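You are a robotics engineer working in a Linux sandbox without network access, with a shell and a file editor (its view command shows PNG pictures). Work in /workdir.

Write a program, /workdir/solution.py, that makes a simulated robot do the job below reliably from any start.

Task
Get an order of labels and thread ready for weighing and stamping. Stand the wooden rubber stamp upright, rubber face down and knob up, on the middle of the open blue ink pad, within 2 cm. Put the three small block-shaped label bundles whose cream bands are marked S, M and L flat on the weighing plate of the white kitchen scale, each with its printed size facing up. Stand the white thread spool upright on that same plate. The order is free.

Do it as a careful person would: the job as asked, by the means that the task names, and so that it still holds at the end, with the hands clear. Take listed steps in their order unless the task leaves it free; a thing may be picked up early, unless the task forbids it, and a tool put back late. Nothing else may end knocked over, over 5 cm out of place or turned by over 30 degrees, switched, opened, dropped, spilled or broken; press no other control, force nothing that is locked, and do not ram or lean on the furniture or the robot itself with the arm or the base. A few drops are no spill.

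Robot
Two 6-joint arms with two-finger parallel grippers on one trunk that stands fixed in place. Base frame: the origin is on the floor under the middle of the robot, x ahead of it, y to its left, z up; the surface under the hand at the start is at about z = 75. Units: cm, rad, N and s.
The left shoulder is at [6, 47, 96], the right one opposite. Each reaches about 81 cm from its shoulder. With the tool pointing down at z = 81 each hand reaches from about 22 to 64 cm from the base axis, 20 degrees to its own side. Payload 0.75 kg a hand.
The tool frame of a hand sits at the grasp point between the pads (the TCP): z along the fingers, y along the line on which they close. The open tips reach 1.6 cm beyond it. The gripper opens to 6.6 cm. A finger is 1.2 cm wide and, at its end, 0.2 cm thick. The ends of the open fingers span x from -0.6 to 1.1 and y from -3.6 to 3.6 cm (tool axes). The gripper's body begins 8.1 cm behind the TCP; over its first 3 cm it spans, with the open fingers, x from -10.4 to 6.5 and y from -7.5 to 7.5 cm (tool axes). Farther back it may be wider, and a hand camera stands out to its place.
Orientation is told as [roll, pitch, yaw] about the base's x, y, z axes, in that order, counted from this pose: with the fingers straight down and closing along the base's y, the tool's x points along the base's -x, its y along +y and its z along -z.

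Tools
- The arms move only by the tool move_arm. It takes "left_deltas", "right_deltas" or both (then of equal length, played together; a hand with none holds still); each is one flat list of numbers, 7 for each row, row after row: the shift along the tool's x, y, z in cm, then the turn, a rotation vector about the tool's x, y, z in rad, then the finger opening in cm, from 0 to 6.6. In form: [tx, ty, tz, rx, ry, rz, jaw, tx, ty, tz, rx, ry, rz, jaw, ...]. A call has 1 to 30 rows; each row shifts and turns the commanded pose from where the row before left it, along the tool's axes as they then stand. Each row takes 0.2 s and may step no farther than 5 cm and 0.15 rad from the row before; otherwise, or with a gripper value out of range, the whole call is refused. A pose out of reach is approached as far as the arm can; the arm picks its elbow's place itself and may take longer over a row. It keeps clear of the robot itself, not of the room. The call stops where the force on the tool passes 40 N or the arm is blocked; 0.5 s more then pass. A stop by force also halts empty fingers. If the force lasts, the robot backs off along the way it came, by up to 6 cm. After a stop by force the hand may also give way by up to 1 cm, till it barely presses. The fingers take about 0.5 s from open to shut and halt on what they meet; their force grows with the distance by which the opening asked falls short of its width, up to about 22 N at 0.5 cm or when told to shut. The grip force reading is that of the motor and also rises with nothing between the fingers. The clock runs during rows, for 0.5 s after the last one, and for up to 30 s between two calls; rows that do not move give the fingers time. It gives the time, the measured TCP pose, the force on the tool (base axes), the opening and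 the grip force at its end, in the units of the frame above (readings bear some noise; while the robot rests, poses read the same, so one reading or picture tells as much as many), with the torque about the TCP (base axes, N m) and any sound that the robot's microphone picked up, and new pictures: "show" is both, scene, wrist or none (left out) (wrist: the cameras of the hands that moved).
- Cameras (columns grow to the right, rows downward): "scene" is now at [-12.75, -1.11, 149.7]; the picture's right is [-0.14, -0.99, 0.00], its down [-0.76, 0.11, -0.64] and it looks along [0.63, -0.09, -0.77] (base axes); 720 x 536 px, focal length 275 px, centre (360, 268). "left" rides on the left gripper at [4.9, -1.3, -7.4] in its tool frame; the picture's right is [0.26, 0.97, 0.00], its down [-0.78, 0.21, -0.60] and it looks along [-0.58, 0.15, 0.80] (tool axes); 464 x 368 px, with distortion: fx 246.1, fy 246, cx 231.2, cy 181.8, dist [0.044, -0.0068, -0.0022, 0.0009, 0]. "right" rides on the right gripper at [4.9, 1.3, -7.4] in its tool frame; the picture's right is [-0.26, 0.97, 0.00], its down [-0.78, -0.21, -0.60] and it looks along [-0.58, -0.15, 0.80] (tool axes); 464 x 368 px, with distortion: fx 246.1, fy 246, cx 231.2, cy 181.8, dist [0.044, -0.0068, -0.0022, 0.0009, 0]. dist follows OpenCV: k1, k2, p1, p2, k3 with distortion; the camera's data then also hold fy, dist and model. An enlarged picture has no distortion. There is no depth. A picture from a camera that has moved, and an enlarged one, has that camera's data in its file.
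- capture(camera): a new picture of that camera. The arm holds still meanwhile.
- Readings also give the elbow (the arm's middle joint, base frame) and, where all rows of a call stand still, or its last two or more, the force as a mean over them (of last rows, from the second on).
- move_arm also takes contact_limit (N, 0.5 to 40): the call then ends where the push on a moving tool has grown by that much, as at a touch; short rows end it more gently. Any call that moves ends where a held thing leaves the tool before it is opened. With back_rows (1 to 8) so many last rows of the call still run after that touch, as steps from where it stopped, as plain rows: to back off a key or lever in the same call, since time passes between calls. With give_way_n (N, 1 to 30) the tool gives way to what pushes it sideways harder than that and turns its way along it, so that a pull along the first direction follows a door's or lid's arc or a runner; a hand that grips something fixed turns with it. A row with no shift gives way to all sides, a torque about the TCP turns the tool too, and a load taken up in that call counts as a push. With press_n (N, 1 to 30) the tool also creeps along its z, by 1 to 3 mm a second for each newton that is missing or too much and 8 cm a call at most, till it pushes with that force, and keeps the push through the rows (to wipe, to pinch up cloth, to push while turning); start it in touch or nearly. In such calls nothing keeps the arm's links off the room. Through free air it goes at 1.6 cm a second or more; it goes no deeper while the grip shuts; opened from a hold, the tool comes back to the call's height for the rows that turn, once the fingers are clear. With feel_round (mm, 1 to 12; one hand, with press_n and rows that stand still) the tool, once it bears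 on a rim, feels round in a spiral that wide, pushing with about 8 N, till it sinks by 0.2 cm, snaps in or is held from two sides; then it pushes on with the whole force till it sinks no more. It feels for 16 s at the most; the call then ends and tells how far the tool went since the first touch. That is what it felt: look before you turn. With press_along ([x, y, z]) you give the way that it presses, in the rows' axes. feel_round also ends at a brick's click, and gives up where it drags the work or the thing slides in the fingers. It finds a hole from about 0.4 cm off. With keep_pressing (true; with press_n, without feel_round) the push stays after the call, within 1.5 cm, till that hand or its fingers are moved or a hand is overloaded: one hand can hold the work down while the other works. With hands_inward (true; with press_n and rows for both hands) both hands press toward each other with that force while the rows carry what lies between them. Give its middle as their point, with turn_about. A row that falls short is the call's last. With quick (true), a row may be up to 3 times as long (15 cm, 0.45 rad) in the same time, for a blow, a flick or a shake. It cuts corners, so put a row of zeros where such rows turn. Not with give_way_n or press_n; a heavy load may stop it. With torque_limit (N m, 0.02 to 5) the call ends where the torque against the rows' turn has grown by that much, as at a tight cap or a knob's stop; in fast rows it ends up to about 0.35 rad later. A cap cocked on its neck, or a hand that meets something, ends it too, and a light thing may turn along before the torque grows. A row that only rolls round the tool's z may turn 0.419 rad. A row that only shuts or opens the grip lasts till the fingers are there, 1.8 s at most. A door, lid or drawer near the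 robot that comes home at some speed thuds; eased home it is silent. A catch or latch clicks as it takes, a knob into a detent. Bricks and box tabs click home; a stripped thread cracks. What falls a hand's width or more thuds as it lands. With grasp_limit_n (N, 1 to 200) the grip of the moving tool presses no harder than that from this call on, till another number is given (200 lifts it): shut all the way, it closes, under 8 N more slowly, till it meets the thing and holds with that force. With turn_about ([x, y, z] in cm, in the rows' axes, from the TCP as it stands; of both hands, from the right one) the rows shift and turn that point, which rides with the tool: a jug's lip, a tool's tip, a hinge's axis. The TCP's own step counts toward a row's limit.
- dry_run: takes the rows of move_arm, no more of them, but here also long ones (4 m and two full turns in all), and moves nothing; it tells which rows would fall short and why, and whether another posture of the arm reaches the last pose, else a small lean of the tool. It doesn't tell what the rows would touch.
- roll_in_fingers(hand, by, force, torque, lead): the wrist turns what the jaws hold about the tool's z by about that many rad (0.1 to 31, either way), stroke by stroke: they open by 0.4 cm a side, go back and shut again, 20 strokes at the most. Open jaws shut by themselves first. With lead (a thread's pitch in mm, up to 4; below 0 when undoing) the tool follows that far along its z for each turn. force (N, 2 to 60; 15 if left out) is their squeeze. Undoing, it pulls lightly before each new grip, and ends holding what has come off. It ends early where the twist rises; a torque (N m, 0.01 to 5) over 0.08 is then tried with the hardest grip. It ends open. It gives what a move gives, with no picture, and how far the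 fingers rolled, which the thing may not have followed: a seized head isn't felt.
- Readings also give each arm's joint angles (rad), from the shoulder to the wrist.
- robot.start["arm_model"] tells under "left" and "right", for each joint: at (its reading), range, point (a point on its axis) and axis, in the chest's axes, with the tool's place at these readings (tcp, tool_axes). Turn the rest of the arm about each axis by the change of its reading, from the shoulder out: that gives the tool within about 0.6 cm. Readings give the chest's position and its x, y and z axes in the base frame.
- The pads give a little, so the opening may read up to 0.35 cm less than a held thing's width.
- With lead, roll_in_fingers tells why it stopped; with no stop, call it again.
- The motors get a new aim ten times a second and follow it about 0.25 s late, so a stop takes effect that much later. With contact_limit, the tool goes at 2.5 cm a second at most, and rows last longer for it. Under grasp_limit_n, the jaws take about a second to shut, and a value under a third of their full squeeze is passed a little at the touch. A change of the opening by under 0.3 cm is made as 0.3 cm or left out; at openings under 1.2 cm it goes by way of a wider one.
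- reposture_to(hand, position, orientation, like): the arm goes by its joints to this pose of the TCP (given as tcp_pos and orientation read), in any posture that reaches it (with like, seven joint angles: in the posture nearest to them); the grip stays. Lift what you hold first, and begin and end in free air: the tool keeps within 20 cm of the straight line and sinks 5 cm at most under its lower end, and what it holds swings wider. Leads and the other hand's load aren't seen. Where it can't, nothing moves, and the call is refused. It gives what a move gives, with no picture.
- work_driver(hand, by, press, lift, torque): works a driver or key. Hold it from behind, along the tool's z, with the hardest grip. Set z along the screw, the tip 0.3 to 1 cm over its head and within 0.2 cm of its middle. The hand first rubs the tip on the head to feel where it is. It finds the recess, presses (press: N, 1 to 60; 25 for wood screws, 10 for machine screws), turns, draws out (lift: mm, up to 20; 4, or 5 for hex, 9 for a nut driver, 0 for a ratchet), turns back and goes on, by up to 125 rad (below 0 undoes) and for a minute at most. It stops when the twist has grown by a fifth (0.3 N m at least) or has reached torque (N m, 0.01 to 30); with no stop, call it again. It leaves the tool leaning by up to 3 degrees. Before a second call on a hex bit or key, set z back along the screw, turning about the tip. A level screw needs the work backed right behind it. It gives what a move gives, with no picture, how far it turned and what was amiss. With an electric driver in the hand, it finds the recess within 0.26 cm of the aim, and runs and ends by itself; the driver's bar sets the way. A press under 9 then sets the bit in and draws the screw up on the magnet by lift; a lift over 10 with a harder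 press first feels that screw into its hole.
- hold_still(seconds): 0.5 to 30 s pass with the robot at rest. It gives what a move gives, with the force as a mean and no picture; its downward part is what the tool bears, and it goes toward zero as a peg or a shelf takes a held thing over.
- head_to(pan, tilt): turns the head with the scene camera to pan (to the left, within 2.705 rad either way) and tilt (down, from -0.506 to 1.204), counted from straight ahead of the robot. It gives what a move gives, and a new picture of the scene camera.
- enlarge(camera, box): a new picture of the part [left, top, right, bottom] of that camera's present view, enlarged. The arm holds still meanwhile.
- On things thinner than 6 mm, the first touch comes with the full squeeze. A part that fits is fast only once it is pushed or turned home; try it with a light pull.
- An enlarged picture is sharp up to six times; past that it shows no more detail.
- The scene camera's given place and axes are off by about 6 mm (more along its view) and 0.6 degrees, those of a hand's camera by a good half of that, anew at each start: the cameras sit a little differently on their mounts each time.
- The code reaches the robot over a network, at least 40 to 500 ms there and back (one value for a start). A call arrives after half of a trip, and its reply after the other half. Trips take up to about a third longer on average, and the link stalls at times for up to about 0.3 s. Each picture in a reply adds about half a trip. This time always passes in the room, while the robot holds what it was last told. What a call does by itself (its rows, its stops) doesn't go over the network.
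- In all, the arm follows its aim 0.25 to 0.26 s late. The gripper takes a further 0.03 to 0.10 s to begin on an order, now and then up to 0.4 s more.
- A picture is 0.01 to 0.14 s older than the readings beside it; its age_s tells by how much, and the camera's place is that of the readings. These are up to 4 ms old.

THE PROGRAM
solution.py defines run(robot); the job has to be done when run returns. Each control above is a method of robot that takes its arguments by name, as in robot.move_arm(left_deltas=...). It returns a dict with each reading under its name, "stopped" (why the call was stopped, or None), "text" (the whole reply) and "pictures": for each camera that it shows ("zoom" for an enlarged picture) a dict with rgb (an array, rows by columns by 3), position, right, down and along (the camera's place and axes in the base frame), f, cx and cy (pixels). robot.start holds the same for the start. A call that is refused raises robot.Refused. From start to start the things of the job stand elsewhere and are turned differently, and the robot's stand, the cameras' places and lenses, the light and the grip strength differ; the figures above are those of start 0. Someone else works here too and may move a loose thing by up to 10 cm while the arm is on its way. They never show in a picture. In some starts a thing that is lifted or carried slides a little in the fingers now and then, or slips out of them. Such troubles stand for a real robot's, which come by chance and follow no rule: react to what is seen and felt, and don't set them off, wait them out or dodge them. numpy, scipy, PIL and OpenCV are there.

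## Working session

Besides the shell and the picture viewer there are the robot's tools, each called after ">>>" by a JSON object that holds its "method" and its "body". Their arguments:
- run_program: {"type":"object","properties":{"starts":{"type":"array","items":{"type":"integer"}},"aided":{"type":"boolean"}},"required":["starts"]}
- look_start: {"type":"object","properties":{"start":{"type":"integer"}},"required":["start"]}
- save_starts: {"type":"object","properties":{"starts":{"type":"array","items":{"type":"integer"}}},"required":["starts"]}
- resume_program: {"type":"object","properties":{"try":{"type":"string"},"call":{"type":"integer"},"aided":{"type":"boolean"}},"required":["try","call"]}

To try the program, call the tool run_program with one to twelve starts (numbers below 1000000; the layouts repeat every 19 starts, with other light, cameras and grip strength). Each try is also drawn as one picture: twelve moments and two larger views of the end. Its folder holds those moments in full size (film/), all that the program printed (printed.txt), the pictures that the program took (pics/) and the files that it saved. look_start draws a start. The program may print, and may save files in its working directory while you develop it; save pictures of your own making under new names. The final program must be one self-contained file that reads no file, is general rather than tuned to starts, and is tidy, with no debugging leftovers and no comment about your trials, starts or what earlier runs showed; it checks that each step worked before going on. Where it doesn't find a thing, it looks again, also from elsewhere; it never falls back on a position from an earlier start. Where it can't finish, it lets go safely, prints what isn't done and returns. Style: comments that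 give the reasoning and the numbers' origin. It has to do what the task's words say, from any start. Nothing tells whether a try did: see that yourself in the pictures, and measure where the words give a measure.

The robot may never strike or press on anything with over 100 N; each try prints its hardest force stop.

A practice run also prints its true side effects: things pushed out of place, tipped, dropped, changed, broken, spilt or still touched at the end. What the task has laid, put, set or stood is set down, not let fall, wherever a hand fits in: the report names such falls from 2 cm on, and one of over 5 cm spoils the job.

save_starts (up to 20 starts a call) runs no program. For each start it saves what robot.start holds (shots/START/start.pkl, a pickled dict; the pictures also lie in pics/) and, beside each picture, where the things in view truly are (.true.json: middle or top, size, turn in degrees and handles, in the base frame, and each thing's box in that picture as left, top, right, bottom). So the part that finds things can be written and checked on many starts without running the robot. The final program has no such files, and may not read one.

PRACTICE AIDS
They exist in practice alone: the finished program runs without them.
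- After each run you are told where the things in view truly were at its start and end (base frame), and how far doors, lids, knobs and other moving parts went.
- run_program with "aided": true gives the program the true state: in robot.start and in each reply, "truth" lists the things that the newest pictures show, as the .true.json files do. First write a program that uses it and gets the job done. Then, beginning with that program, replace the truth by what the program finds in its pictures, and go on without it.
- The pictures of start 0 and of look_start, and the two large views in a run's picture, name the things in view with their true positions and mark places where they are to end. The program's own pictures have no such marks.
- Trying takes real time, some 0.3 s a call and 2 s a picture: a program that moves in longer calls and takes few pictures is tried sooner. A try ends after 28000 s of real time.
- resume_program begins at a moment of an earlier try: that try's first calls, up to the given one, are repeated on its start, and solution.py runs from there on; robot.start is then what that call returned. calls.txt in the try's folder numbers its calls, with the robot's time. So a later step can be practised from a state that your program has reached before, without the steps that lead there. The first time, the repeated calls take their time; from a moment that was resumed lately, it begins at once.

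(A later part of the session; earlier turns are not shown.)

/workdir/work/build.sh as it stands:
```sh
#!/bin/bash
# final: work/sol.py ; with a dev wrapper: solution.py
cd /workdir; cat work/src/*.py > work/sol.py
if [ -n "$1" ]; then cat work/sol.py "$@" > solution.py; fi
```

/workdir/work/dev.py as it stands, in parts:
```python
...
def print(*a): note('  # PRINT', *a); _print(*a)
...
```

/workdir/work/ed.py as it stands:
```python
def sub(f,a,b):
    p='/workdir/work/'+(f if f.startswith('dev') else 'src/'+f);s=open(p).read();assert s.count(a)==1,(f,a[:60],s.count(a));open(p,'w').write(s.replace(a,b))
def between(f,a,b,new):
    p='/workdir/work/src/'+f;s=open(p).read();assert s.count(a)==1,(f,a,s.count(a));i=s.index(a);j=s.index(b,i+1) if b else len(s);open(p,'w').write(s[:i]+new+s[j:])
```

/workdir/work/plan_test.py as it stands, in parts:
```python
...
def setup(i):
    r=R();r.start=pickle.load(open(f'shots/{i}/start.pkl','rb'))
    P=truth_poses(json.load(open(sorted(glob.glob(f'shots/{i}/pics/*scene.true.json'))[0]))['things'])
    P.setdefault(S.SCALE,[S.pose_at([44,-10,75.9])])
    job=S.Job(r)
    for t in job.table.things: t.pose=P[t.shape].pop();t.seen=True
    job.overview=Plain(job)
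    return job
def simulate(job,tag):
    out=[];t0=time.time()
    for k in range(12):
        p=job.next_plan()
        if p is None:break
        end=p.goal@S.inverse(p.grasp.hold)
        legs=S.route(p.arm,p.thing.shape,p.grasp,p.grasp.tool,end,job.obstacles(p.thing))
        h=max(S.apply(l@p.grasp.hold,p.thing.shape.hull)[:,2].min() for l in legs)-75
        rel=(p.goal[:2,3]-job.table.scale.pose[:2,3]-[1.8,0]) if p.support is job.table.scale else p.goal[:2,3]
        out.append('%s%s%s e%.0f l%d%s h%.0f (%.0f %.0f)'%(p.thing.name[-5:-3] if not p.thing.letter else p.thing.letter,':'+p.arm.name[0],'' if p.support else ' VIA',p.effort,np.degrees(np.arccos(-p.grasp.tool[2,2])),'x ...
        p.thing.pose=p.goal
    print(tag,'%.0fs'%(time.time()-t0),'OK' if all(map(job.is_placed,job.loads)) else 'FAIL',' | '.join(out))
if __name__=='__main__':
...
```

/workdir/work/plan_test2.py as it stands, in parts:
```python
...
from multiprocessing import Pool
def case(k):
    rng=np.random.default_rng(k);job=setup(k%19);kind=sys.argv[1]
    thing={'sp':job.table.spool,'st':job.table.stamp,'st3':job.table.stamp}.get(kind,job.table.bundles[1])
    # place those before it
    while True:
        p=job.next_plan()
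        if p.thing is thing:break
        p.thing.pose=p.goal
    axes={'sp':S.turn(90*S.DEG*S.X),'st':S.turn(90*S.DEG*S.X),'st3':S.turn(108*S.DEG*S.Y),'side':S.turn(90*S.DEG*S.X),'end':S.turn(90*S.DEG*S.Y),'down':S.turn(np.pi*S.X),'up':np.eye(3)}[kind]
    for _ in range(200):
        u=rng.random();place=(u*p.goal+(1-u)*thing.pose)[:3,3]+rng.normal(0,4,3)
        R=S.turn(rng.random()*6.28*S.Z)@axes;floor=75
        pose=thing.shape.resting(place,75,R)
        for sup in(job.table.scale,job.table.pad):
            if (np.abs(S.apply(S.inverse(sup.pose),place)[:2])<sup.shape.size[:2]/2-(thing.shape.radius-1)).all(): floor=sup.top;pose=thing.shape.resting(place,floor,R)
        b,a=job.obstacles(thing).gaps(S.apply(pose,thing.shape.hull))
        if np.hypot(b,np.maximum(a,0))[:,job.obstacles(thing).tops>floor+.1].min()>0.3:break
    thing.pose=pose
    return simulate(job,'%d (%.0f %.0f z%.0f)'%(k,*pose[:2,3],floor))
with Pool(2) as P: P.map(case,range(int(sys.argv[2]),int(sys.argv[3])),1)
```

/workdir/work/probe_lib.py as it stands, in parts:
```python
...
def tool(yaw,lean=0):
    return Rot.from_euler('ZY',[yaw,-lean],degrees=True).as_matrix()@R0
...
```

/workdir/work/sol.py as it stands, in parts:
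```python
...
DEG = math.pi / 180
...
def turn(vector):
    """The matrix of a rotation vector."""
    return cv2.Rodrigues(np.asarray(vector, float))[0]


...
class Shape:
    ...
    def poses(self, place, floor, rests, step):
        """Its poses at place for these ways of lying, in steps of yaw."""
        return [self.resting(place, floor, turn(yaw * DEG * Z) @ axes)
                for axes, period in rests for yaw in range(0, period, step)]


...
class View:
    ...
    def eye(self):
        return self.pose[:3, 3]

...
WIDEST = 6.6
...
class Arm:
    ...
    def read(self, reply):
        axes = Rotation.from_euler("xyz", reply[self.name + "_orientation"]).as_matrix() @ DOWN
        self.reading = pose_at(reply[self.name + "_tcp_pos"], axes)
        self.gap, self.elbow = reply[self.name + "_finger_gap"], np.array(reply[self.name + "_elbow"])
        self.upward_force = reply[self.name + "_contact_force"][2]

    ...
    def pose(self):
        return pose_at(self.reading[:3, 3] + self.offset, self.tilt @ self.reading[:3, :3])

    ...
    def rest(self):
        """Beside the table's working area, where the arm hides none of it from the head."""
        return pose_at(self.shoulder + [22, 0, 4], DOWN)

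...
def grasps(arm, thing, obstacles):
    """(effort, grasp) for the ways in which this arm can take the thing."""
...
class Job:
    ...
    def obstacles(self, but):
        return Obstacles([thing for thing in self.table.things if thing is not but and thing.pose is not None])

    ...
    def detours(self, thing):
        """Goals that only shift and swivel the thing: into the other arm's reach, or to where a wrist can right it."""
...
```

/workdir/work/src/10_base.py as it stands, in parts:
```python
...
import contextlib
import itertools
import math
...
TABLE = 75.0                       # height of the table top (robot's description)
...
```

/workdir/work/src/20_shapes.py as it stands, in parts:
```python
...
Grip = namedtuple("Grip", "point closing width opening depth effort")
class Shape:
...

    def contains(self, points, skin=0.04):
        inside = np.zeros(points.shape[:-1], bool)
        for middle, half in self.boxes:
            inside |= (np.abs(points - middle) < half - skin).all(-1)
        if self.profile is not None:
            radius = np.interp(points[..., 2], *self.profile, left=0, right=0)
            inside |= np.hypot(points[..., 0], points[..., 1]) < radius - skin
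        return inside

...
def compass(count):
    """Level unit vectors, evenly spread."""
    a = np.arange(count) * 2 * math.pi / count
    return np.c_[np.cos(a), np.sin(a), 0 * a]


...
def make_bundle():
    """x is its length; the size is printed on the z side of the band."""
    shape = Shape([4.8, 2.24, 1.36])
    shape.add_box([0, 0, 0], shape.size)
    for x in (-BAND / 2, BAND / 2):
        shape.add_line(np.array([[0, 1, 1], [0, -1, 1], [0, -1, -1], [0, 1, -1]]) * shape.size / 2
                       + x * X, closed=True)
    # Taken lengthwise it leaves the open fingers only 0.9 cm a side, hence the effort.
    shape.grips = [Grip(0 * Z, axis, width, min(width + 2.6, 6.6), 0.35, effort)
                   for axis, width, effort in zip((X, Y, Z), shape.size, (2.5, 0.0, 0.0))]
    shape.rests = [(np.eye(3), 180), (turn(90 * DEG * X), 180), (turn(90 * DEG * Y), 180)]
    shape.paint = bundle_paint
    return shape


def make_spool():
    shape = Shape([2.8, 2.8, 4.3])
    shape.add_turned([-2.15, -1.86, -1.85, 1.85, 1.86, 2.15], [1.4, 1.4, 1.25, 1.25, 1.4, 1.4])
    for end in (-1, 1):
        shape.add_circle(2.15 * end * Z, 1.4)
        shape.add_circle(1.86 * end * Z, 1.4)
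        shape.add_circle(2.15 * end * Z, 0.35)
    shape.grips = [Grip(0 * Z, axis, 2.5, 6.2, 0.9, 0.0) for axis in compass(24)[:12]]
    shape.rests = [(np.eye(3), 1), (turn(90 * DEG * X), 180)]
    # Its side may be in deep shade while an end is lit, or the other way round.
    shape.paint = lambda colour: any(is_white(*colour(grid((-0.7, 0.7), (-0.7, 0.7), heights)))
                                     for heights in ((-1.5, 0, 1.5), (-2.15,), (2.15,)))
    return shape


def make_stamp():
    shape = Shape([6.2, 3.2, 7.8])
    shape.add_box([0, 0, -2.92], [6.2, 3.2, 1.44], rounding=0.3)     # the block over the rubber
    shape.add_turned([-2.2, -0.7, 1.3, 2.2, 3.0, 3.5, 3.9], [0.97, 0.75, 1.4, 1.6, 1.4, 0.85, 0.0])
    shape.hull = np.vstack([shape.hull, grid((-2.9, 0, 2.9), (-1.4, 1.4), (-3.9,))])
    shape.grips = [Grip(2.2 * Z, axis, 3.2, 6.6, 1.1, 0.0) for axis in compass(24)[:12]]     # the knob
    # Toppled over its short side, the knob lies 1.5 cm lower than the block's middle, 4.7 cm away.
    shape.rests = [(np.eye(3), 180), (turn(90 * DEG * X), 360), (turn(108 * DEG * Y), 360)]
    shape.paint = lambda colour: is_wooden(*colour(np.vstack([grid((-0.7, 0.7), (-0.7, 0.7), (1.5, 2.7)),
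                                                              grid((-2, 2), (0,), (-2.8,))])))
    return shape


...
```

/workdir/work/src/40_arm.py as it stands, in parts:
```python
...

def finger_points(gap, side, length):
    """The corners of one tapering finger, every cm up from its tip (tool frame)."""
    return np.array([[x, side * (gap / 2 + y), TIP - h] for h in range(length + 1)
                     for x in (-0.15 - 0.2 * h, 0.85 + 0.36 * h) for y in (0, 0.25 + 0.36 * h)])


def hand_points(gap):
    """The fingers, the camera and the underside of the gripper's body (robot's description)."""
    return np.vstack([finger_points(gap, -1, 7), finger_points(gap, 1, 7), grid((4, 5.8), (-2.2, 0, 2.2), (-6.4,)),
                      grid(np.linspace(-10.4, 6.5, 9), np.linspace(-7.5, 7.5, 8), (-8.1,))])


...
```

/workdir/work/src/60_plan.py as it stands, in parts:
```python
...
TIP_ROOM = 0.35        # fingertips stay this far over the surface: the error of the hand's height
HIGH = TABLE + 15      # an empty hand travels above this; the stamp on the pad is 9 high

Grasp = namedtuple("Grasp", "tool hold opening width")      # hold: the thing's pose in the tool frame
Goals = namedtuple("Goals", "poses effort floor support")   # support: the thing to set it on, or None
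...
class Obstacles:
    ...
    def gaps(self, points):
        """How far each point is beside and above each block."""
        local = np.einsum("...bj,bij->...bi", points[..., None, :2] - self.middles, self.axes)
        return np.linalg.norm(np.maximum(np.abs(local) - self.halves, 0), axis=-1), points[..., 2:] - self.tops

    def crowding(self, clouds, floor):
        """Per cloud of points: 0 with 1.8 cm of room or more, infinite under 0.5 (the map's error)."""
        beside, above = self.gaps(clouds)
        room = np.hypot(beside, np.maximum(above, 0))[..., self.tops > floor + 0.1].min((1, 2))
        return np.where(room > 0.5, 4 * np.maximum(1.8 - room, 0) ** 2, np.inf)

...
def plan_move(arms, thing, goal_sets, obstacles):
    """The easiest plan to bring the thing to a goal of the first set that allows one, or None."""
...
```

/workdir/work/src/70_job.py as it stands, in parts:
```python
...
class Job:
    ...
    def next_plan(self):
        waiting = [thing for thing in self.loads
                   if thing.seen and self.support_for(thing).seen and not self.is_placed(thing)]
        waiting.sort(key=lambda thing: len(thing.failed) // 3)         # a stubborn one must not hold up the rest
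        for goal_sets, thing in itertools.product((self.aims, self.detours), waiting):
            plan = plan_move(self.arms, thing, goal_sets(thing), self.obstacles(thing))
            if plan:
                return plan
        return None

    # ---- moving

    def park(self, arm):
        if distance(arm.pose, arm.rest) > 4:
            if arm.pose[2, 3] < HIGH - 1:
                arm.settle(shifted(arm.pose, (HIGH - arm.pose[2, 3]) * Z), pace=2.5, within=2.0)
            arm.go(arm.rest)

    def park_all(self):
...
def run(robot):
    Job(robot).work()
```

```bash
cd /workdir; sed -i "s/' | '.join(out))/' | '.join(out),flush=True)/" work/plan_test.py; python3 - <<'E'
import re
s=open('/workdir/work/plan_test2.py').read()
s=s.replace("def case(k):\n    rng=np.random.default_rng(k);job=setup(k%19);kind=sys.argv[1]","def make(k,kind):\n    rng=np.random.default_rng(k);job=setup(k%19)")
s=s.replace("    thing.pose=pose\n    return simulate(job,'%d (%.0f %.0f z%.0f)'%(k,*pose[:2,3],floor))\nwith","    thing.pose=pose\n    return job,thing\ndef case(k):\n    job,thing=make(k,sys.argv[1])\n    simulate(job,'%d (%.0f %.0f z%.0f)'%(k,*thing.pose[:2,3],thing.floor))\nif __name__=='__main__':\n  with")
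open('/workdir/work/plan_test2.py','w').write(s)
E
cat > work/x4.py <<'E'
import sys;sys.path.insert(0,'work')
from plan_test2 import *
np.set_printoptions(precision=1,suppress=True,linewidth=170)
job,thing=make(int(sys.argv[2]),sys.argv[1])
for t in job.table.things:print(t.name,t.pose[:3,3],t.pose[:3,2])
ob=job.obstacles(thing)
for arm in job.arms: print(arm.name,[('%.0f'%e,'%.0f'%np.degrees(np.arccos(-g.tool[2,2]))) for e,g in S.grasps(arm,thing,ob)])
stops=job.detours(thing)[0]
for sp in np.unique(stops.poses[:,:2,3].round(),axis=0):
    m=np.abs(stops.poses[:,:2,3]-sp).max(1)<.6;print(sp,stops.effort[m])
E
python3 work/x4.py sp 0;python3 work/x4.py sp 2; python3 work/x4.py sp 13
```

```text
the scale [39.  -5.  75.9] [0. 0. 1.]
the ink pad [40.  23.5 75.6] [0. 0. 1.]
the stamp [40.  23.5 79.9] [0. 0. 1.]
the spool [37.9  7.2 76.4] [-0.9 -0.4  0. ]
bundle S [36.8 -9.  77.5] [0. 0. 1.]
bundle M [42.8 -9.  77.5] [0. 0. 1.]
bundle L [36.8 -1.  77.5] [0. 0. 1.]
left []
right []
[25. 16.] [ inf  inf  inf 19.6  inf  inf  inf  inf  inf 19.6  inf  inf]
[25. 24.] [ inf 21.5  inf 17.9  inf  inf  inf 21.5  inf 17.9  inf  inf]
[25. 32.] [20.5 21.6  inf  inf  inf  inf 20.5 21.6  inf  inf  inf  inf]
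[27.  8.] [21.2 18.6 28.4  inf  inf  inf 21.2 18.6 28.4  inf  inf  inf]
[ 29. -18.] [ inf  inf  inf 22.2 22.5  inf  inf  inf  inf 22.2 22.5  inf]
[33. 20.] [ inf  inf 19.1  inf  inf  inf  inf  inf 19.1  inf  inf  inf]
[33. 30.] [ inf  inf 25.5  inf  inf  inf  inf  inf 25.5  inf  inf  inf]
[35. 12.] [inf inf inf inf inf inf inf inf inf inf inf inf]
[ 37. -18.] [ inf  inf 24.3 21.4 22.   inf  inf  inf 24.3 21.4 22.   inf]
[37. 38.] [20.9 21.8 22.7 24.5  inf 20.4 20.9 21.8 22.7 24.5  inf 20.4]
[43. 12.] [ inf  inf  inf  inf  inf 20.3  inf  inf  inf  inf  inf 20.3]
[43. 32.] [20.3 20.8 22.2 29.3  inf  inf 20.3 20.8 22.2 29.3  inf  inf]
the scale [ 44.  -10.   75.9] [0. 0. 1.]
the ink pad [47.1  8.9 75.6] [0. 0. 1.]
the stamp [47.1  8.9 79.9] [0. 0. 1.]
the spool [38.3 -3.5 78.2] [0.5 0.9 0. ]
bundle S [ 41.8 -14.   77.5] [0. 0. 1.]
bundle M [41.8 -6.  77.5] [0. 0. 1.]
bundle L [ 47.8 -14.   77.5] [0. 0. 1.]
left []
right []
[25.  8.] [23.   inf 18.3  inf 21.4 24.4 23.   inf 18.3  inf 21.4 24.4]
[27. 16.] [23.8 22.2  inf 24.   inf 22.6 23.8 22.2  inf 24.   inf 22.6]
[ 29. -14.] [inf inf inf inf inf inf inf inf inf inf inf inf]
[29. -6.] [inf inf inf inf inf inf inf inf inf inf inf inf]
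[ 31. -22.] [ inf 23.4 23.6 26.3  inf  inf  inf 23.4 23.6 26.3  inf  inf]
[31.  2.] [ inf 25.7  inf  inf  inf  inf  inf 25.7  inf  inf  inf  inf]
[33. 10.] [21.8 20.5 23.5  inf  inf  inf 21.8 20.5 23.5  inf  inf  inf]
[ 39. -24.] [ inf 21.7 20.4 19.8  inf  inf  inf 21.7 20.4 19.8  inf  inf]
[39.  4.] [ inf  inf  inf 24.7 22.  24.8  inf  inf  inf 24.7 22.  24.8]
[39. 16.] [22.7 24.6  inf  inf 25.6 24.3 22.7 24.6  inf  inf 25.6 24.3]
[ 47. -24.] [25.4 21.  20.1  inf  inf  inf 25.4 21.  20.1  inf  inf  inf]
[47. 20.] [23.5 24.6 30.3  inf 29.9  inf 23.5 24.6 30.3  inf 29.9  inf]
the scale [39.  -5.  75.9] [0. 0. 1.]
the ink pad [43.8 17.1 75.6] [0. 0. 1.]
the stamp [43.8 17.1 79.9] [0. 0. 1.]
the spool [26.9  6.  76.4] [-0.9 -0.4  0. ]
bundle S [36.8 -9.  77.5] [0. 0. 1.]
bundle M [44.8 -9.  77.5] [0. 0. 1.]
bundle L [36.8 -1.  77.5] [0. 0. 1.]
left []
right []
[ 27. -18.] [ inf  inf  inf 21.7 22.2  inf  inf  inf  inf 21.7 22.2  inf]
[27. 12.] [inf 22. inf inf inf inf inf 22. inf inf inf inf]
[27. 20.] [ inf 19.3  inf 16.7  inf  inf  inf 19.3  inf 16.7  inf  inf]
[27. 28.] [19.4 20.6 22.7 19.9 24.1  inf 19.4 20.6 22.7 19.9 24.1  inf]
[27. 36.] [20.9 21.8 23.2 19.8 19.9 20.2 20.9 21.8 23.2 19.8 19.9 20.2]
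[ 35. -18.] [ inf  inf 24.6 21.4 22.3  inf  inf  inf 24.6 21.4 22.3  inf]
[35.  8.] [inf inf inf inf inf inf inf inf inf inf inf inf]
[35. 16.] [ inf 23.3 23.3  inf  inf  inf  inf 23.3 23.3  inf  inf  inf]
[35. 24.] [ inf 20.1 21.4  inf  inf  inf  inf 20.1 21.4  inf  inf  inf]
[35. 32.] [20.3 21.3 22.5  inf  inf 20.1 20.3 21.3 22.5  inf  inf 20.1]
[ 43. -18.] [ inf  inf 23.5 21.8 23.8  inf  inf  inf 23.5 21.8 23.8  inf]
[43. 28.] [20.8 21.3 22.3 25.   inf  inf 20.8 21.3 22.3 25.   inf  inf]
```

```bash
cd /workdir; python3 - <<'E'
import sys;sys.path.insert(0,'work')
from ed import *
sub('20_shapes.py','''    def contains(self, points, skin=0.04):''','''    def add_grips(self, point, closings, width, depth, effort=0.0):
        """The fingers open wide where there is room, and only by the aim's error where there is not."""
        for closing in closings:
            self.grips += [Grip(point, closing, width, min(width + 1.5 * width ** 0.8, WIDEST), depth, effort),
                           Grip(point, closing, width, width + 1.3, depth, effort + 8)]

    def contains(self, points, skin=0.04):''') if False else None
sub('20_shapes.py','''    def contains(self, points, skin=0.04):''','''    def add_grips(self, point, closings, width, opening, depth, effort=0.0):
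        """In a tight spot the fingers open less, to 0.6 cm a side: twice the error of the aim."""
        for closing in closings:
            self.grips += [Grip(point, closing, width, opening, depth, effort),
                           Grip(point, closing, width, width + 1.2, depth, effort + 10)]

    def contains(self, points, skin=0.04):''')
between('20_shapes.py','    # Taken lengthwise','    shape.rests = [(np.eye(3), 180), (turn(90 * DEG * X), 180)','''    shape.add_grips(0 * Z, [X], width=4.8, opening=6.6, depth=0.35, effort=2.5)      # only 0.9 cm to spare a side
    shape.add_grips(0 * Z, [Y], width=2.24, opening=4.8, depth=0.35)
    shape.add_grips(0 * Z, [Z], width=1.36, opening=4.0, depth=0.35)
''')
sub('20_shapes.py','''    shape.grips = [Grip(0 * Z, axis, 2.5, 6.2, 0.9, 0.0) for axis in compass(24)[:12]]
''','''    shape.add_grips(0 * Z, compass(24)[:12], width=2.5, opening=6.2, depth=0.9)
    shape.add_grips(0 * Z, [Z], width=4.3, opening=6.6, depth=0.4, effort=2.5)
''')
sub('20_shapes.py','''    shape.grips = [Grip(2.2 * Z, axis, 3.2, 6.6, 1.1, 0.0) for axis in compass(24)[:12]]     # the knob
''','''    shape.add_grips(2.2 * Z, compass(24)[:12], width=3.2, opening=6.6, depth=1.1)    # the knob
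    shape.add_grips(-0.7 * Z, [X, Y], width=1.5, opening=4.0, depth=0.9, effort=12)  # the neck
''')
sub('60_plan.py','''        """Per cloud of points: 0 with 1.8 cm of room or more, infinite under 0.5 (the map's error)."""''','''        """Per cloud of points: 0 with 1.8 cm of room or more, a last resort under 0.5 (the map's error)."""''')
sub('60_plan.py','''        return np.where(room > 0.5, 4 * np.maximum(1.8 - room, 0) ** 2, np.inf)''','''        return np.where(room > 0.15, 4 * np.maximum(1.8 - room, 0) ** 2 + 30 * (room < 0.5), np.inf)''')
E
work/build.sh work/dev.py; export OMP_NUM_THREADS=1 OPENBLAS_NUM_THREADS=1; time python3 work/plan_test2.py sp 0 19;  time python3 work/plan_test2.py st 0 19
```

```text
0 (38 7 z75) 0s OK sp:l e63 l35 h4 (4 4)
1 (57 3 z75) 28s OK sp:l VIA e37 l35x h2 (41 4) | sp:r e20 l47 h5 (4 4)
3 (23 13 z75) 1s OK sp:r e22 l47 h5 (2 4)
2 (38 -3 z77) 35s OK sp:r VIA e25 l0x h4 (47 -24) | sp:r e16 l47 h5 (4 4)
5 (42 12 z75) 1s OK sp:l e19 l35 h4 (4 4)
6 (52 -1 z77) 0s OK sp:l e74 l35 h4 (4 4)
7 (35 -4 z77) 1s OK sp:l e21 l35 h4 (4 4)
8 (26 6 z75) 1s OK sp:l e19 l47 h4 (4 4)
9 (55 -4 z77) 0s OK sp:r e22 l47 h4 (4 4)
4 (54 12 z75) 40s OK sp:l VIA e27 l17 h3 (47 14) | sp:l e17 l35 h4 (4 4)
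11 (31 22 z75) 0s OK sp:l e14 l35 h4 (4 4)
12 (38 8 z75) 1s OK sp:l e19 l35 h4 (4 4)
13 (27 6 z75) 1s OK sp:l e32 l47 h4 (4 4)
10 (37 12 z75) 37s OK sp:l VIA e21 l11 h5 (27 34) | sp:l e15 l35 h4 (4 4)
15 (51 -0 z77) 1s OK sp:l e21 l47 h4 (4 4)
14 (36 1 z75) 37s OK sp:l VIA e24 l11x h3 (39 6) | sp:l e17 l35 h4 (4 4)
17 (51 -4 z77) 0s OK sp:r e27 l35 h5 (2 4)
18 (43 9 z75) 1s OK sp:l e19 l35 h4 (4 4)
16 (44 9 z75) 40s OK sp:l VIA e24 l0x h2 (29 16) | sp:r e16 l47 h4 (4 4)
0 (41 12 z75) 2s OK st:l e20 l29 h3 (40 24) | sp:l e6 l17 h4 (2 4)
1 (49 14 z75) 54s OK st:l VIA e46 l5 h3 (39 10) | st:l e14 l35 h3 (42 21) | sp:l e21 l47 h4 (4 4)
3 (34 20 z75) 2s OK st:l e25 l11 h3 (45 40) | sp:l e5 l17 h4 (2 4)
2 (36 12 z75) 57s OK sp:r e3 l17 h4 (2 4) | st:l VIA e18 l0 h3 (41 22) | st:l e14 l35 h3 (47 9)
4 (41 27 z75) 3s OK st:l e18 l35 h3 (48 38) | sp:l e9 l29 h4 (4 4)
5 (42 20 z75) 2s OK st:l e19 l23 h5 (48 33) | sp:l e14 l35 h4 (2 4)
7 (51 19 z75) 2s OK st:l e18 l29 h3 (48 30) | sp:r e3 l11 h4 (-0 4)
6 (49 16 z75) 50s OK sp:l e5 l17 h5 (4 4) | st:l VIA e16 l5 h2 (49 28) | st:l e13 l29 h3 (35 25)
9 (49 12 z75) 1s OK st:l e36 l23 h3 (48 20) | sp:r e7 l29 h4 (4 4)
10 (51 24 z75) 2s OK st:l e25 l17 h3 (33 20) | sp:r e7 l23 h4 (4 2)
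8 (31 15 z75) 55s OK sp:l e13 l29 h5 (4 4) | st:l VIA e16 l0 h2 (39 8) | st:l e13 l35 h3 (36 29)
11 (50 21 z75) 51s OK sp:l e8 l23 h4 (4 4) | st:l VIA e18 l5 h2 (43 14) | st:l e13 l35 h3 (44 32)
13 (30 20 z75) 2s OK st:l e18 l29 h3 (44 17) | sp:l e8 l23 h4 (4 4)
12 (50 10 z75) 50s OK sp:r e4 l23 h4 (4 4) | st:l VIA e31 l35 h2 (47 20) | st:l e14 l41 h3 (37 18)
15 (42 14 z75) 1s OK st:l e23 l23 h5 (36 24) | sp:l e8 l23 h4 (2 4)
16 (47 4 z75) 2s OK st:l e14 l29 h3 (48 17) | sp:l e15 l35 h4 (2 4)
14 (42 12 z75) 47s OK sp:r e4 l17 h4 (4 4) | st:l VIA e33 l0 h2 (33 6) | st:l e16 l41 h3 (46 20)
18 (42 16 z75) 1s OK st:l e15 l35 h4 (46 30) | sp:l e13 l35 h4 (2 4)
17 (45 9 z75) 45s OK sp:l e22 l47 h4 (4 4) | st:l VIA e19 l11 h2 (35 18) | st:l e14 l35 h3 (52 28)
real	2m27.782s
user	4m45.018s
sys	0m0.623s

real	3m54.402s
user	7m42.968s
sys	0m0.464s
```

```bash
cd /workdir; python3 - <<'E'
import sys;sys.path.insert(0,'work')
from ed import *
sub('20_shapes.py','''    shape.add_grips(-0.7 * Z, [X, Y], width=1.5, opening=4.0, depth=0.9, effort=12)  # the neck
''','')
sub('60_plan.py','+ 30 * (room < 0.5)','+ RISKY * (room < 0.5)')
sub('60_plan.py','''HIGH = TABLE + 15      # an empty hand travels above this; the stamp on the pad is 9 high
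''','''HIGH = TABLE + 15      # an empty hand travels above this; the stamp on the pad is 9 high
RISKY = 30             # effort of a last resort; a plain move takes under 10, righting a thing about 20
''')
between('70_job.py','        for goal_sets, thing in itertools.product','    # ---- moving','''        last_resorts = []
        for goal_sets, thing in itertools.product((self.aims, self.detours), waiting):
            plan = plan_move(self.arms, thing, goal_sets(thing), self.obstacles(thing))
            if plan and plan.effort < RISKY:
                return plan
            last_resorts += [plan] if plan else []
        return min(last_resorts, key=lambda plan: plan.effort, default=None)

''')
sub('40_arm.py','def finger_points(','@functools.lru_cache\ndef finger_points(')
sub('40_arm.py','def hand_points(','@functools.lru_cache\ndef hand_points(')
sub('10_base.py','import itertools','import functools\nimport itertools')
E
work/build.sh work/dev.py; export OMP_NUM_THREADS=1 OPENBLAS_NUM_THREADS=1; cat > work/x5.py <<'E'
import sys;sys.path.insert(0,'work')
from plan_test2 import *
import cProfile,pstats
job,thing=make(1,'st')
cProfile.run('job.detours(thing)','/tmp/p');pstats.Stats('/tmp/p').sort_stats('cumtime').print_stats(14)
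E
python3 work/x5.py | tail -20 | cut -c1-140
```

```text
   Ordered by: cumulative time
   List reduced from 178 to 14 due to restriction <14>

   ncalls  tottime  percall  cumtime  percall filename:lineno(function)
        1    0.000    0.000   41.327   41.327 {built-in method builtins.exec}
        1    0.000    0.000   41.327   41.327 <string>:1(<module>)
        1    0.007    0.007   41.327   41.327 /workdir/work/sol.py:1292(detours)
      144    0.023    0.000   41.115    0.286 /workdir/work/sol.py:1121(plan_move)
    16212    4.188    0.000   27.579    0.002 /workdir/work/sol.py:1005(gaps)
      417    0.318    0.001   27.301    0.065 /workdir/work/sol.py:1096(route)
     7923    0.447    0.000   23.233    0.003 /workdir/work/sol.py:1016(lift)
    38630   19.019    0.000   19.019    0.000 {built-in method numpy._core._multiarray_umath.c_einsum}
267233/132449    0.110    0.000    8.151    0.000 {built-in method builtins.sorted}
     5417    0.015    0.000    8.076    0.001 /workdir/work/sol.py:1123(<genexpr>)
      288    0.111    0.000    8.061    0.028 /workdir/work/sol.py:1059(grasps)
     6751    0.157    0.000    5.620    0.001 /workdir/work/sol.py:1079(best_goal)
     7847    0.559    0.000    5.542    0.001 /workdir/work/sol.py:1010(crowding)
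```

```bash
cd /workdir; python3 - <<'E'
import sys;sys.path.insert(0,'work')
from ed import *
between('60_plan.py','        local = np.einsum(','    def crowding','''        along, across = (np.maximum(np.abs(points[..., :2] @ axes.T - (self.middles * axes).sum(1)) - halves, 0)
                         for axes, halves in zip(self.axes.swapaxes(0, 1), self.halves.T))
        return np.sqrt(along ** 2 + across ** 2), points[..., 2:] - self.tops

''')
E
work/build.sh work/dev.py; export OMP_NUM_THREADS=1 OPENBLAS_NUM_THREADS=1; python3 work/x5.py | tail -16 | head -8| cut -c1-140; for k in st3 side end down; do echo == $k; python3 work/plan_test2.py $k 0 10 | cut -c1-150; done
```

```text
        1    0.000    0.000   14.404   14.404 {built-in method builtins.exec}
        1    0.000    0.000   14.404   14.404 <string>:1(<module>)
        1    0.006    0.006   14.404   14.404 /workdir/work/sol.py:1293(detours)
      144    0.017    0.000   14.210    0.099 /workdir/work/sol.py:1122(plan_move)
267233/132449    0.093    0.000    5.228    0.000 {built-in method builtins.sorted}
      417    0.178    0.000    5.217    0.013 /workdir/work/sol.py:1097(route)
     5417    0.011    0.000    5.168    0.001 /workdir/work/sol.py:1124(<genexpr>)
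      288    0.096    0.000    5.157    0.018 /workdir/work/sol.py:1060(grasps)
== st3
0 (41 12 z75) 9s OK sp:l e6 l17 h5 (2 4) | st:l VIA e29 l0 h3 (25 12) | st:l e24 l47 h3 (40 24)
2 (36 12 z75) 11s OK sp:r e3 l17 h4 (2 4) | st:l VIA e26 l0 h2 (49 22) | st:l VIA e21 l47 h3 (41 22) | st:l e2 l11 h3 (47 9)
3 (34 20 z75) 1s OK st:l e20 l47 h3 (45 40) | sp:l e5 l17 h4 (2 4)
4 (41 27 z75) 1s OK st:l e28 l35 h5 (48 38) | sp:l e9 l29 h4 (4 4)
5 (42 20 z75) 9s OK sp:l e14 l35 h4 (4 4) | st:l VIA e24 l5 h2 (41 12) | st:l e21 l47 h4 (48 33)
6 (49 16 z75) 10s OK sp:l e5 l17 h5 (4 4) | st:l VIA e23 l0 h2 (49 28) | st:l e18 l47 h4 (35 25)
7 (51 19 z75) 1s OK st:l e25 l35 h3 (48 30) | sp:r e3 l11 h4 (-0 4)
8 (31 15 z75) 10s OK sp:l e25 l29 h6 (4 4) | st:l VIA e22 l5 h2 (41 16) | st:l e18 l47 h4 (36 29)
9 (52 6 z75) 9s OK sp:r e7 l29 h4 (4 4) | st:l VIA e37 l23 h2 (39 14) | st:r VIA e27 l47 h2 (45 6) | st:l e2 l17 h3 (48 20)
1 (44 13 z75) 118s OK sp:l VIA e14 l11 h3 (33 0) | sp:r e6 l23 h4 (2 4) | st:l VIA e44 l5 h2 (33 12) | st:r VIA e23 l47 h2 (25 12) | st:l e0 l0 h3 (42
== side
0 (40 -10 z77) 18s OK L:r e2 l11 h5 (-4 4) | st:l e0 l5 h3 (40 24) | sp:l e6 l17 h4 (2 4) | M:r VIA e67 l5x h5 (39 -18) | M:r e21 l53x h4 (4 -4)
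1 (53 -23 z75) 19s OK L:r e4 l11 h4 (2 -4) | st:l e5 l17 h3 (42 21) | sp:l e11 l35 h4 (-4 4) | M:r VIA e21 l5 h2 (49 -34) | M:r VIA e18 l53x h2 (45 -3
3 (31 -14 z75) 2s OK M:r e23 l53x h4 (4 -4) | L:r e8 l23 h4 (-4 4) | st:l e0 l0 h3 (45 40) | sp:l e5 l17 h4 (2 4)
2 (32 -26 z75) 20s OK L:r e1 l5 h4 (2 -4) | st:l e2 l11 h3 (47 9) | sp:r e1 l11 h4 (-4 4) | M:r VIA e29 l0x h2 (41 -24) | M:r e20 l53x h5 (2 4)
4 (52 2 z77) 35s OK L:r e8 l23 h4 (2 -4) | st:l e0 l0 h3 (48 38) | sp:l e4 l17 h4 (-4 4) | M:r VIA e111 l41 h6 (49 -22) | M:r VIA e24 l0x h2 (45 -20) 
5 (42 -9 z77) 17s OK L:r e7 l11 h4 (-4 2) | st:l e0 l0 h3 (48 33) | sp:l e14 l35 h4 (2 4) | M:r VIA e23 l5 h4 (43 -18) | M:r e21 l53x h4 (4 -4)
6 (48 -24 z75) 2s OK M:r VIA e23 l53x h2 (43 -22) | M:r e6 l11 h4 (2 -4) | L:r e8 l23 h5 (-2 4) | st:l e0 l0 h3 (35 25) | sp:l e5 l17 h4 (4 4)
7 (39 -16 z77) 16s OK L:r e3 l11 h4 (-4 2) | st:l e2 l11 h3 (48 30) | sp:r e1 l11 h4 (4 -4) | M:r VIA e24 l0x h4 (39 -24) | M:r e19 l53x h5 (4 4)
8 (27 -30 z75) 16s OK L:r e1 l0 h4 (2 -4) | st:l e0 l0 h3 (36 29) | sp:l e7 l17 h4 (-4 4) | M:r VIA e25 l5 h2 (39 -28) | M:r e20 l53x h5 (2 4)
9 (48 -9 z77) 15s OK L:r e6 l11x h4 (4 -4) | st:l e4 l17 h3 (48 20) | sp:r e7 l23 h4 (-0 4) | M:r VIA e34 l11x h5 (41 -24) | M:r e21 l53x h8 (-4 4)
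== end
0 (40 -10 z77) 17s OK L:r e2 l11 h5 (-4 4) | st:l e0 l5 h3 (40 24) | sp:l e6 l17 h4 (2 4) | M:r VIA e20 l5 h5 (39 -18) | M:r e15 l41 h4 (4 -4)
1 (43 -20 z75) 18s OK L:r e4 l11 h4 (2 -4) | st:l e5 l17 h3 (42 21) | sp:l e11 l35 h4 (-4 4) | M:r VIA e23 l5 h3 (39 -24) | M:r e18 l41 h5 (4 2)
2 (32 -26 z75) 21s OK L:r e1 l5 h4 (2 -4) | st:l e2 l11 h3 (47 9) | sp:r e1 l11 h4 (-4 4) | M:r VIA e22 l0 h2 (45 -34) | M:r e18 l53 h6 (4 4)
3 (31 -14 z75) 21s OK L:r e6 l17 h4 (2 -4) | st:l e0 l0 h3 (45 40) | sp:l e2 l11 h4 (-4 4) | M:r VIA e21 l0 h2 (31 -26) | M:r e18 l41 h5 (4 2)
4 (52 2 z77) 19s OK L:r e8 l23 h4 (2 -4) | st:l e0 l0 h3 (48 38) | sp:l e4 l17 h4 (-4 4) | M:l VIA e32 l23 h4 (49 14) | M:l e17 l41 h4 (4 4)
5 (42 -9 z77) 37s OK L:r e7 l11 h4 (-4 2) | st:l e0 l0 h3 (48 33) | sp:l e14 l35 h4 (2 4) | M:r VIA e24 l5 h4 (43 -18) | M:r VIA e23 l0 h2 (25 -10) | 
6 (48 -24 z75) 19s OK L:r e5 l17 h4 (2 -4) | st:l e0 l0 h3 (35 25) | sp:l e2 l11 h4 (-4 4) | M:r VIA e21 l0 h2 (45 -28) | M:r e20 l41 h5 (4 2)
8 (27 -30 z75) 1s OK M:r e14 l41 h4 (2 4) | L:r e1 l0 h4 (2 -4) | st:l e0 l0 h3 (36 29) | sp:l e8 l17 h4 (-4 4)
9 (48 -9 z77) 2s OK M:r e17 l41 h4 (-2 4) | L:r e6 l11x h4 (4 -4) | st:l e4 l17 h3 (48 20) | sp:r e7 l23 h4 (-4 0)
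7 (39 -16 z77) 21s OK L:r e3 l11 h4 (-4 2) | st:l e2 l11 h3 (48 30) | sp:r e1 l11 h4 (4 -4) | M:r VIA e23 l0 h4 (39 -32) | M:r e19 l53 h6 (4 4)
== down
1 (53 -23 z75) 21s OK L:r e4 l11 h4 (2 -4) | st:l e5 l17 h3 (42 21) | sp:l e11 l35 h4 (-4 4) | M:r VIA e21 l5 h2 (49 -34) | M:r VIA e18 l47x h2 (49 -4
2 (32 -26 z75) 2s OK M:r VIA e21 l35x h2 (41 -34) | M:r e20 l53x h4 (4 -2) | L:r e2 l11 h5 (-4 4) | st:l e2 l11 h3 (47 9) | sp:r e4 l17 h4 (4 4)
0 (47 -6 z77) 41s OK L:r e2 l11 h5 (-4 4) | st:l e0 l5 h3 (40 24) | sp:l e6 l17 h4 (2 4) | M:r VIA e31 l17x h4 (43 -18) | M:r VIA e20 l47x h2 (35 -26)
3 (31 -14 z75) 23s OK M:r VIA e20 l47x h2 (31 -26) | L:r e6 l17 h4 (2 -4) | st:l e0 l0 h3 (45 40) | sp:l e2 l11 h4 (-4 4) | M:r VIA e21 l5 h2 (35 -22)
4 (52 2 z77) 22s FAIL L:r e8 l23 h4 (2 -4) | st:l e0 l0 h3 (48 38) | sp:l e4 l17 h4 (-4 4)
5 (42 -9 z77) 24s OK L:r e7 l11 h5 (-4 2) | st:l e0 l0 h3 (48 33) | sp:l e14 l35 h4 (2 4) | M:r VIA e23 l5 h4 (35 -18) | M:r VIA e18 l47x h2 (39 -22) 
6 (48 -24 z75) 23s OK M:r VIA e19 l35x h2 (43 -22) | L:r e5 l17 h4 (2 -4) | st:l e0 l0 h3 (35 25) | sp:l e2 l11 h4 (-4 4) | M:r VIA e26 l5x h2 (45 -26
7 (39 -16 z77) 42s OK L:r e3 l11 h4 (-4 2) | st:l e2 l11 h3 (48 30) | sp:r e1 l11 h4 (4 -4) | M:r VIA e25 l0x h4 (47 -24) | M:r VIA e19 l47x h2 (39 -3
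8 (27 -30 z75) 41s OK L:r e1 l0 h4 (2 -4) | st:l e0 l0 h3 (36 29) | sp:l e7 l17 h4 (-4 4) | M:r VIA e23 l5 h2 (39 -26) | M:r VIA e19 l47x h2 (35 -32) 
9 (48 -9 z77) 39s OK L:r e6 l11x h4 (4 -4) | st:l e4 l17 h3 (48 20) | sp:r e7 l23 h4 (-0 4) | M:r VIA e32 l11x h8 (49 -24) | M:r VIA e19 l47x h2 (41 -
```

```bash
cd /workdir; python3 - <<'E'
import sys;sys.path.insert(0,'work')
from ed import *
sub('70_job.py','''        waiting.sort(key=lambda thing: len(thing.failed) // 3)         # a stubborn one must not hold up the rest
''','''        # What fell over comes first, before it is hemmed in; but a stubborn thing must not hold up the rest.
        waiting.sort(key=lambda thing: (len(thing.failed) // 3, thing.upright))
''')
sub('70_job.py','for goal_sets, thing in itertools.product((self.aims, self.detours), waiting):','for thing, goal_sets in itertools.product(waiting, (self.aims, self.detours)):')
E
cat > work/dev_cfg.py <<'E'
MODES = ['drop', 'tip', 'tip']
NAMES = ['bundle M', 'the stamp', 'the spool']
E
work/build.sh work/dev.py work/dev_drop.py work/dev_cfg.py; export OMP_NUM_THREADS=1 OPENBLAS_NUM_THREADS=1; python3 work/plan_test.py | cut -c1-150
```

```text
0 2s OK S:r e1 l0 h4 (-4 -4) | M:r e2 l5 h4 (2 -4) | L:r e2 l11 h5 (-4 4) | st:l e0 l5 h3 (40 24) | sp:l e6 l17 h4 (2 4)
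1 1s OK S:r e1 l5 h4 (-4 -4) | M:r e4 l11 h4 (2 -4) | L:r e5 l11 h4 (-4 4) | st:l e5 l17 h3 (42 21) | sp:l e21 l47 h4 (4 4)
2 2s OK S:r e1 l0 h4 (-4 -4) | M:r e3 l5 h4 (-4 4) | L:r e1 l5 h4 (2 -4) | st:l e2 l11 h3 (47 9) | sp:r e3 l17 h4 (2 4)
3 2s OK S:r e3 l11 h4 (-4 -4) | M:r e5 l11 h4 (2 -4) | L:r e8 l23 h4 (-4 4) | st:l e0 l0 h3 (45 40) | sp:l e5 l17 h4 (2 4)
4 2s OK S:r e7 l23 h4 (-4 -4) | M:r e8 l23 h4 (2 -4) | L:r e10 l29 h5 (-2 4) | st:l e0 l0 h3 (48 38) | sp:l e9 l29 h4 (4 4)
5 2s OK S:r e4 l11 h4 (-2 -4) | M:r e5 l17 h4 (-4 2) | L:r e11 l29x h4 (4 -4) | st:l e0 l0 h3 (48 33) | sp:l e14 l35 h4 (2 4)
6 2s OK S:r e3 l11 h4 (-4 -4) | M:r e7 l17 h4 (2 -4) | L:r e8 l23 h5 (-2 4) | st:l e0 l0 h3 (35 25) | sp:l e5 l17 h4 (4 4)
7 2s OK S:r e1 l0 h4 (-2 -4) | M:r e3 l5 h4 (-4 2) | L:r e6 l0x h4 (4 -4) | st:l e2 l11 h3 (48 30) | sp:r e3 l11 h4 (-0 4)
8 1s OK S:r e1 l5 h4 (-4 -4) | M:r e2 l5 h4 (2 -4) | L:r e2 l5 h5 (-2 4) | st:l e0 l0 h3 (36 29) | sp:l e13 l35 h4 (4 4)
9 1s OK S:r e2 l11 h4 (-2 -4) | M:r e4 l11 h4 (-4 2) | L:r e6 l11x h4 (4 -4) | st:l e4 l17 h3 (48 20) | sp:r e7 l29 h4 (4 4)
10 2s OK S:r e2 l0 h4 (-4 -4) | M:r e4 l11 h4 (2 -4) | L:r e3 l17 h5 (-4 4) | st:l e0 l5 h3 (33 20) | sp:r e7 l23 h4 (4 2)
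11 2s OK S:r e0 l0 h4 (-4 -4) | M:r e2 l5 h4 (4 -4) | L:r e4 l5 h4 (-4 4) | st:l e0 l5 h3 (44 32) | sp:l e8 l23 h4 (4 4)
12 2s OK S:r e4 l0 h4 (-4 -4) | M:r e2 l5 h4 (-4 4) | L:r e2 l5 h4 (2 -4) | st:l e6 l23 h3 (37 18) | sp:r e4 l23 h4 (4 4)
13 2s OK S:r e0 l0 h4 (-4 -4) | M:r e3 l5 h4 (4 -4) | L:r e3 l5 h4 (-4 4) | st:l e1 l0 h3 (44 17) | sp:l e8 l23 h4 (4 4)
14 2s OK S:r e2 l5 h4 (-2 -4) | M:r e2 l5 h4 (-4 4) | L:r e4 l11 h5 (4 -2) | st:l e2 l11 h3 (46 20) | sp:r e4 l17 h4 (4 4)
15 2s OK S:r e1 l0 h4 (-4 -4) | M:r e4 l11 h4 (2 -4) | L:r e6 l11 h4 (-4 4) | st:l e1 l11 h3 (36 24) | sp:l e8 l23 h4 (2 4)
16 2s OK S:r e1 l0 h4 (-4 -4) | M:r e3 l0 h4 (2 -4) | L:r e2 l5 h4 (-4 4) | st:l e2 l17 h3 (48 17) | sp:l e15 l35 h4 (2 4)
17 2s OK S:r e2 l5 h4 (-4 -4) | M:r e5 l5 h4 (2 -4) | L:r e4 l11 h5 (-4 4) | st:l e2 l17 h3 (52 28) | sp:l e22 l41 h4 (-0 4)
18 2s OK S:r e0 l0 h4 (-4 -4) | M:r e3 l5 h4 (2 -4) | L:r e2 l5 h5 (-4 4) | st:l e0 l0 h3 (46 30) | sp:l e13 l35 h4 (2 4)
```

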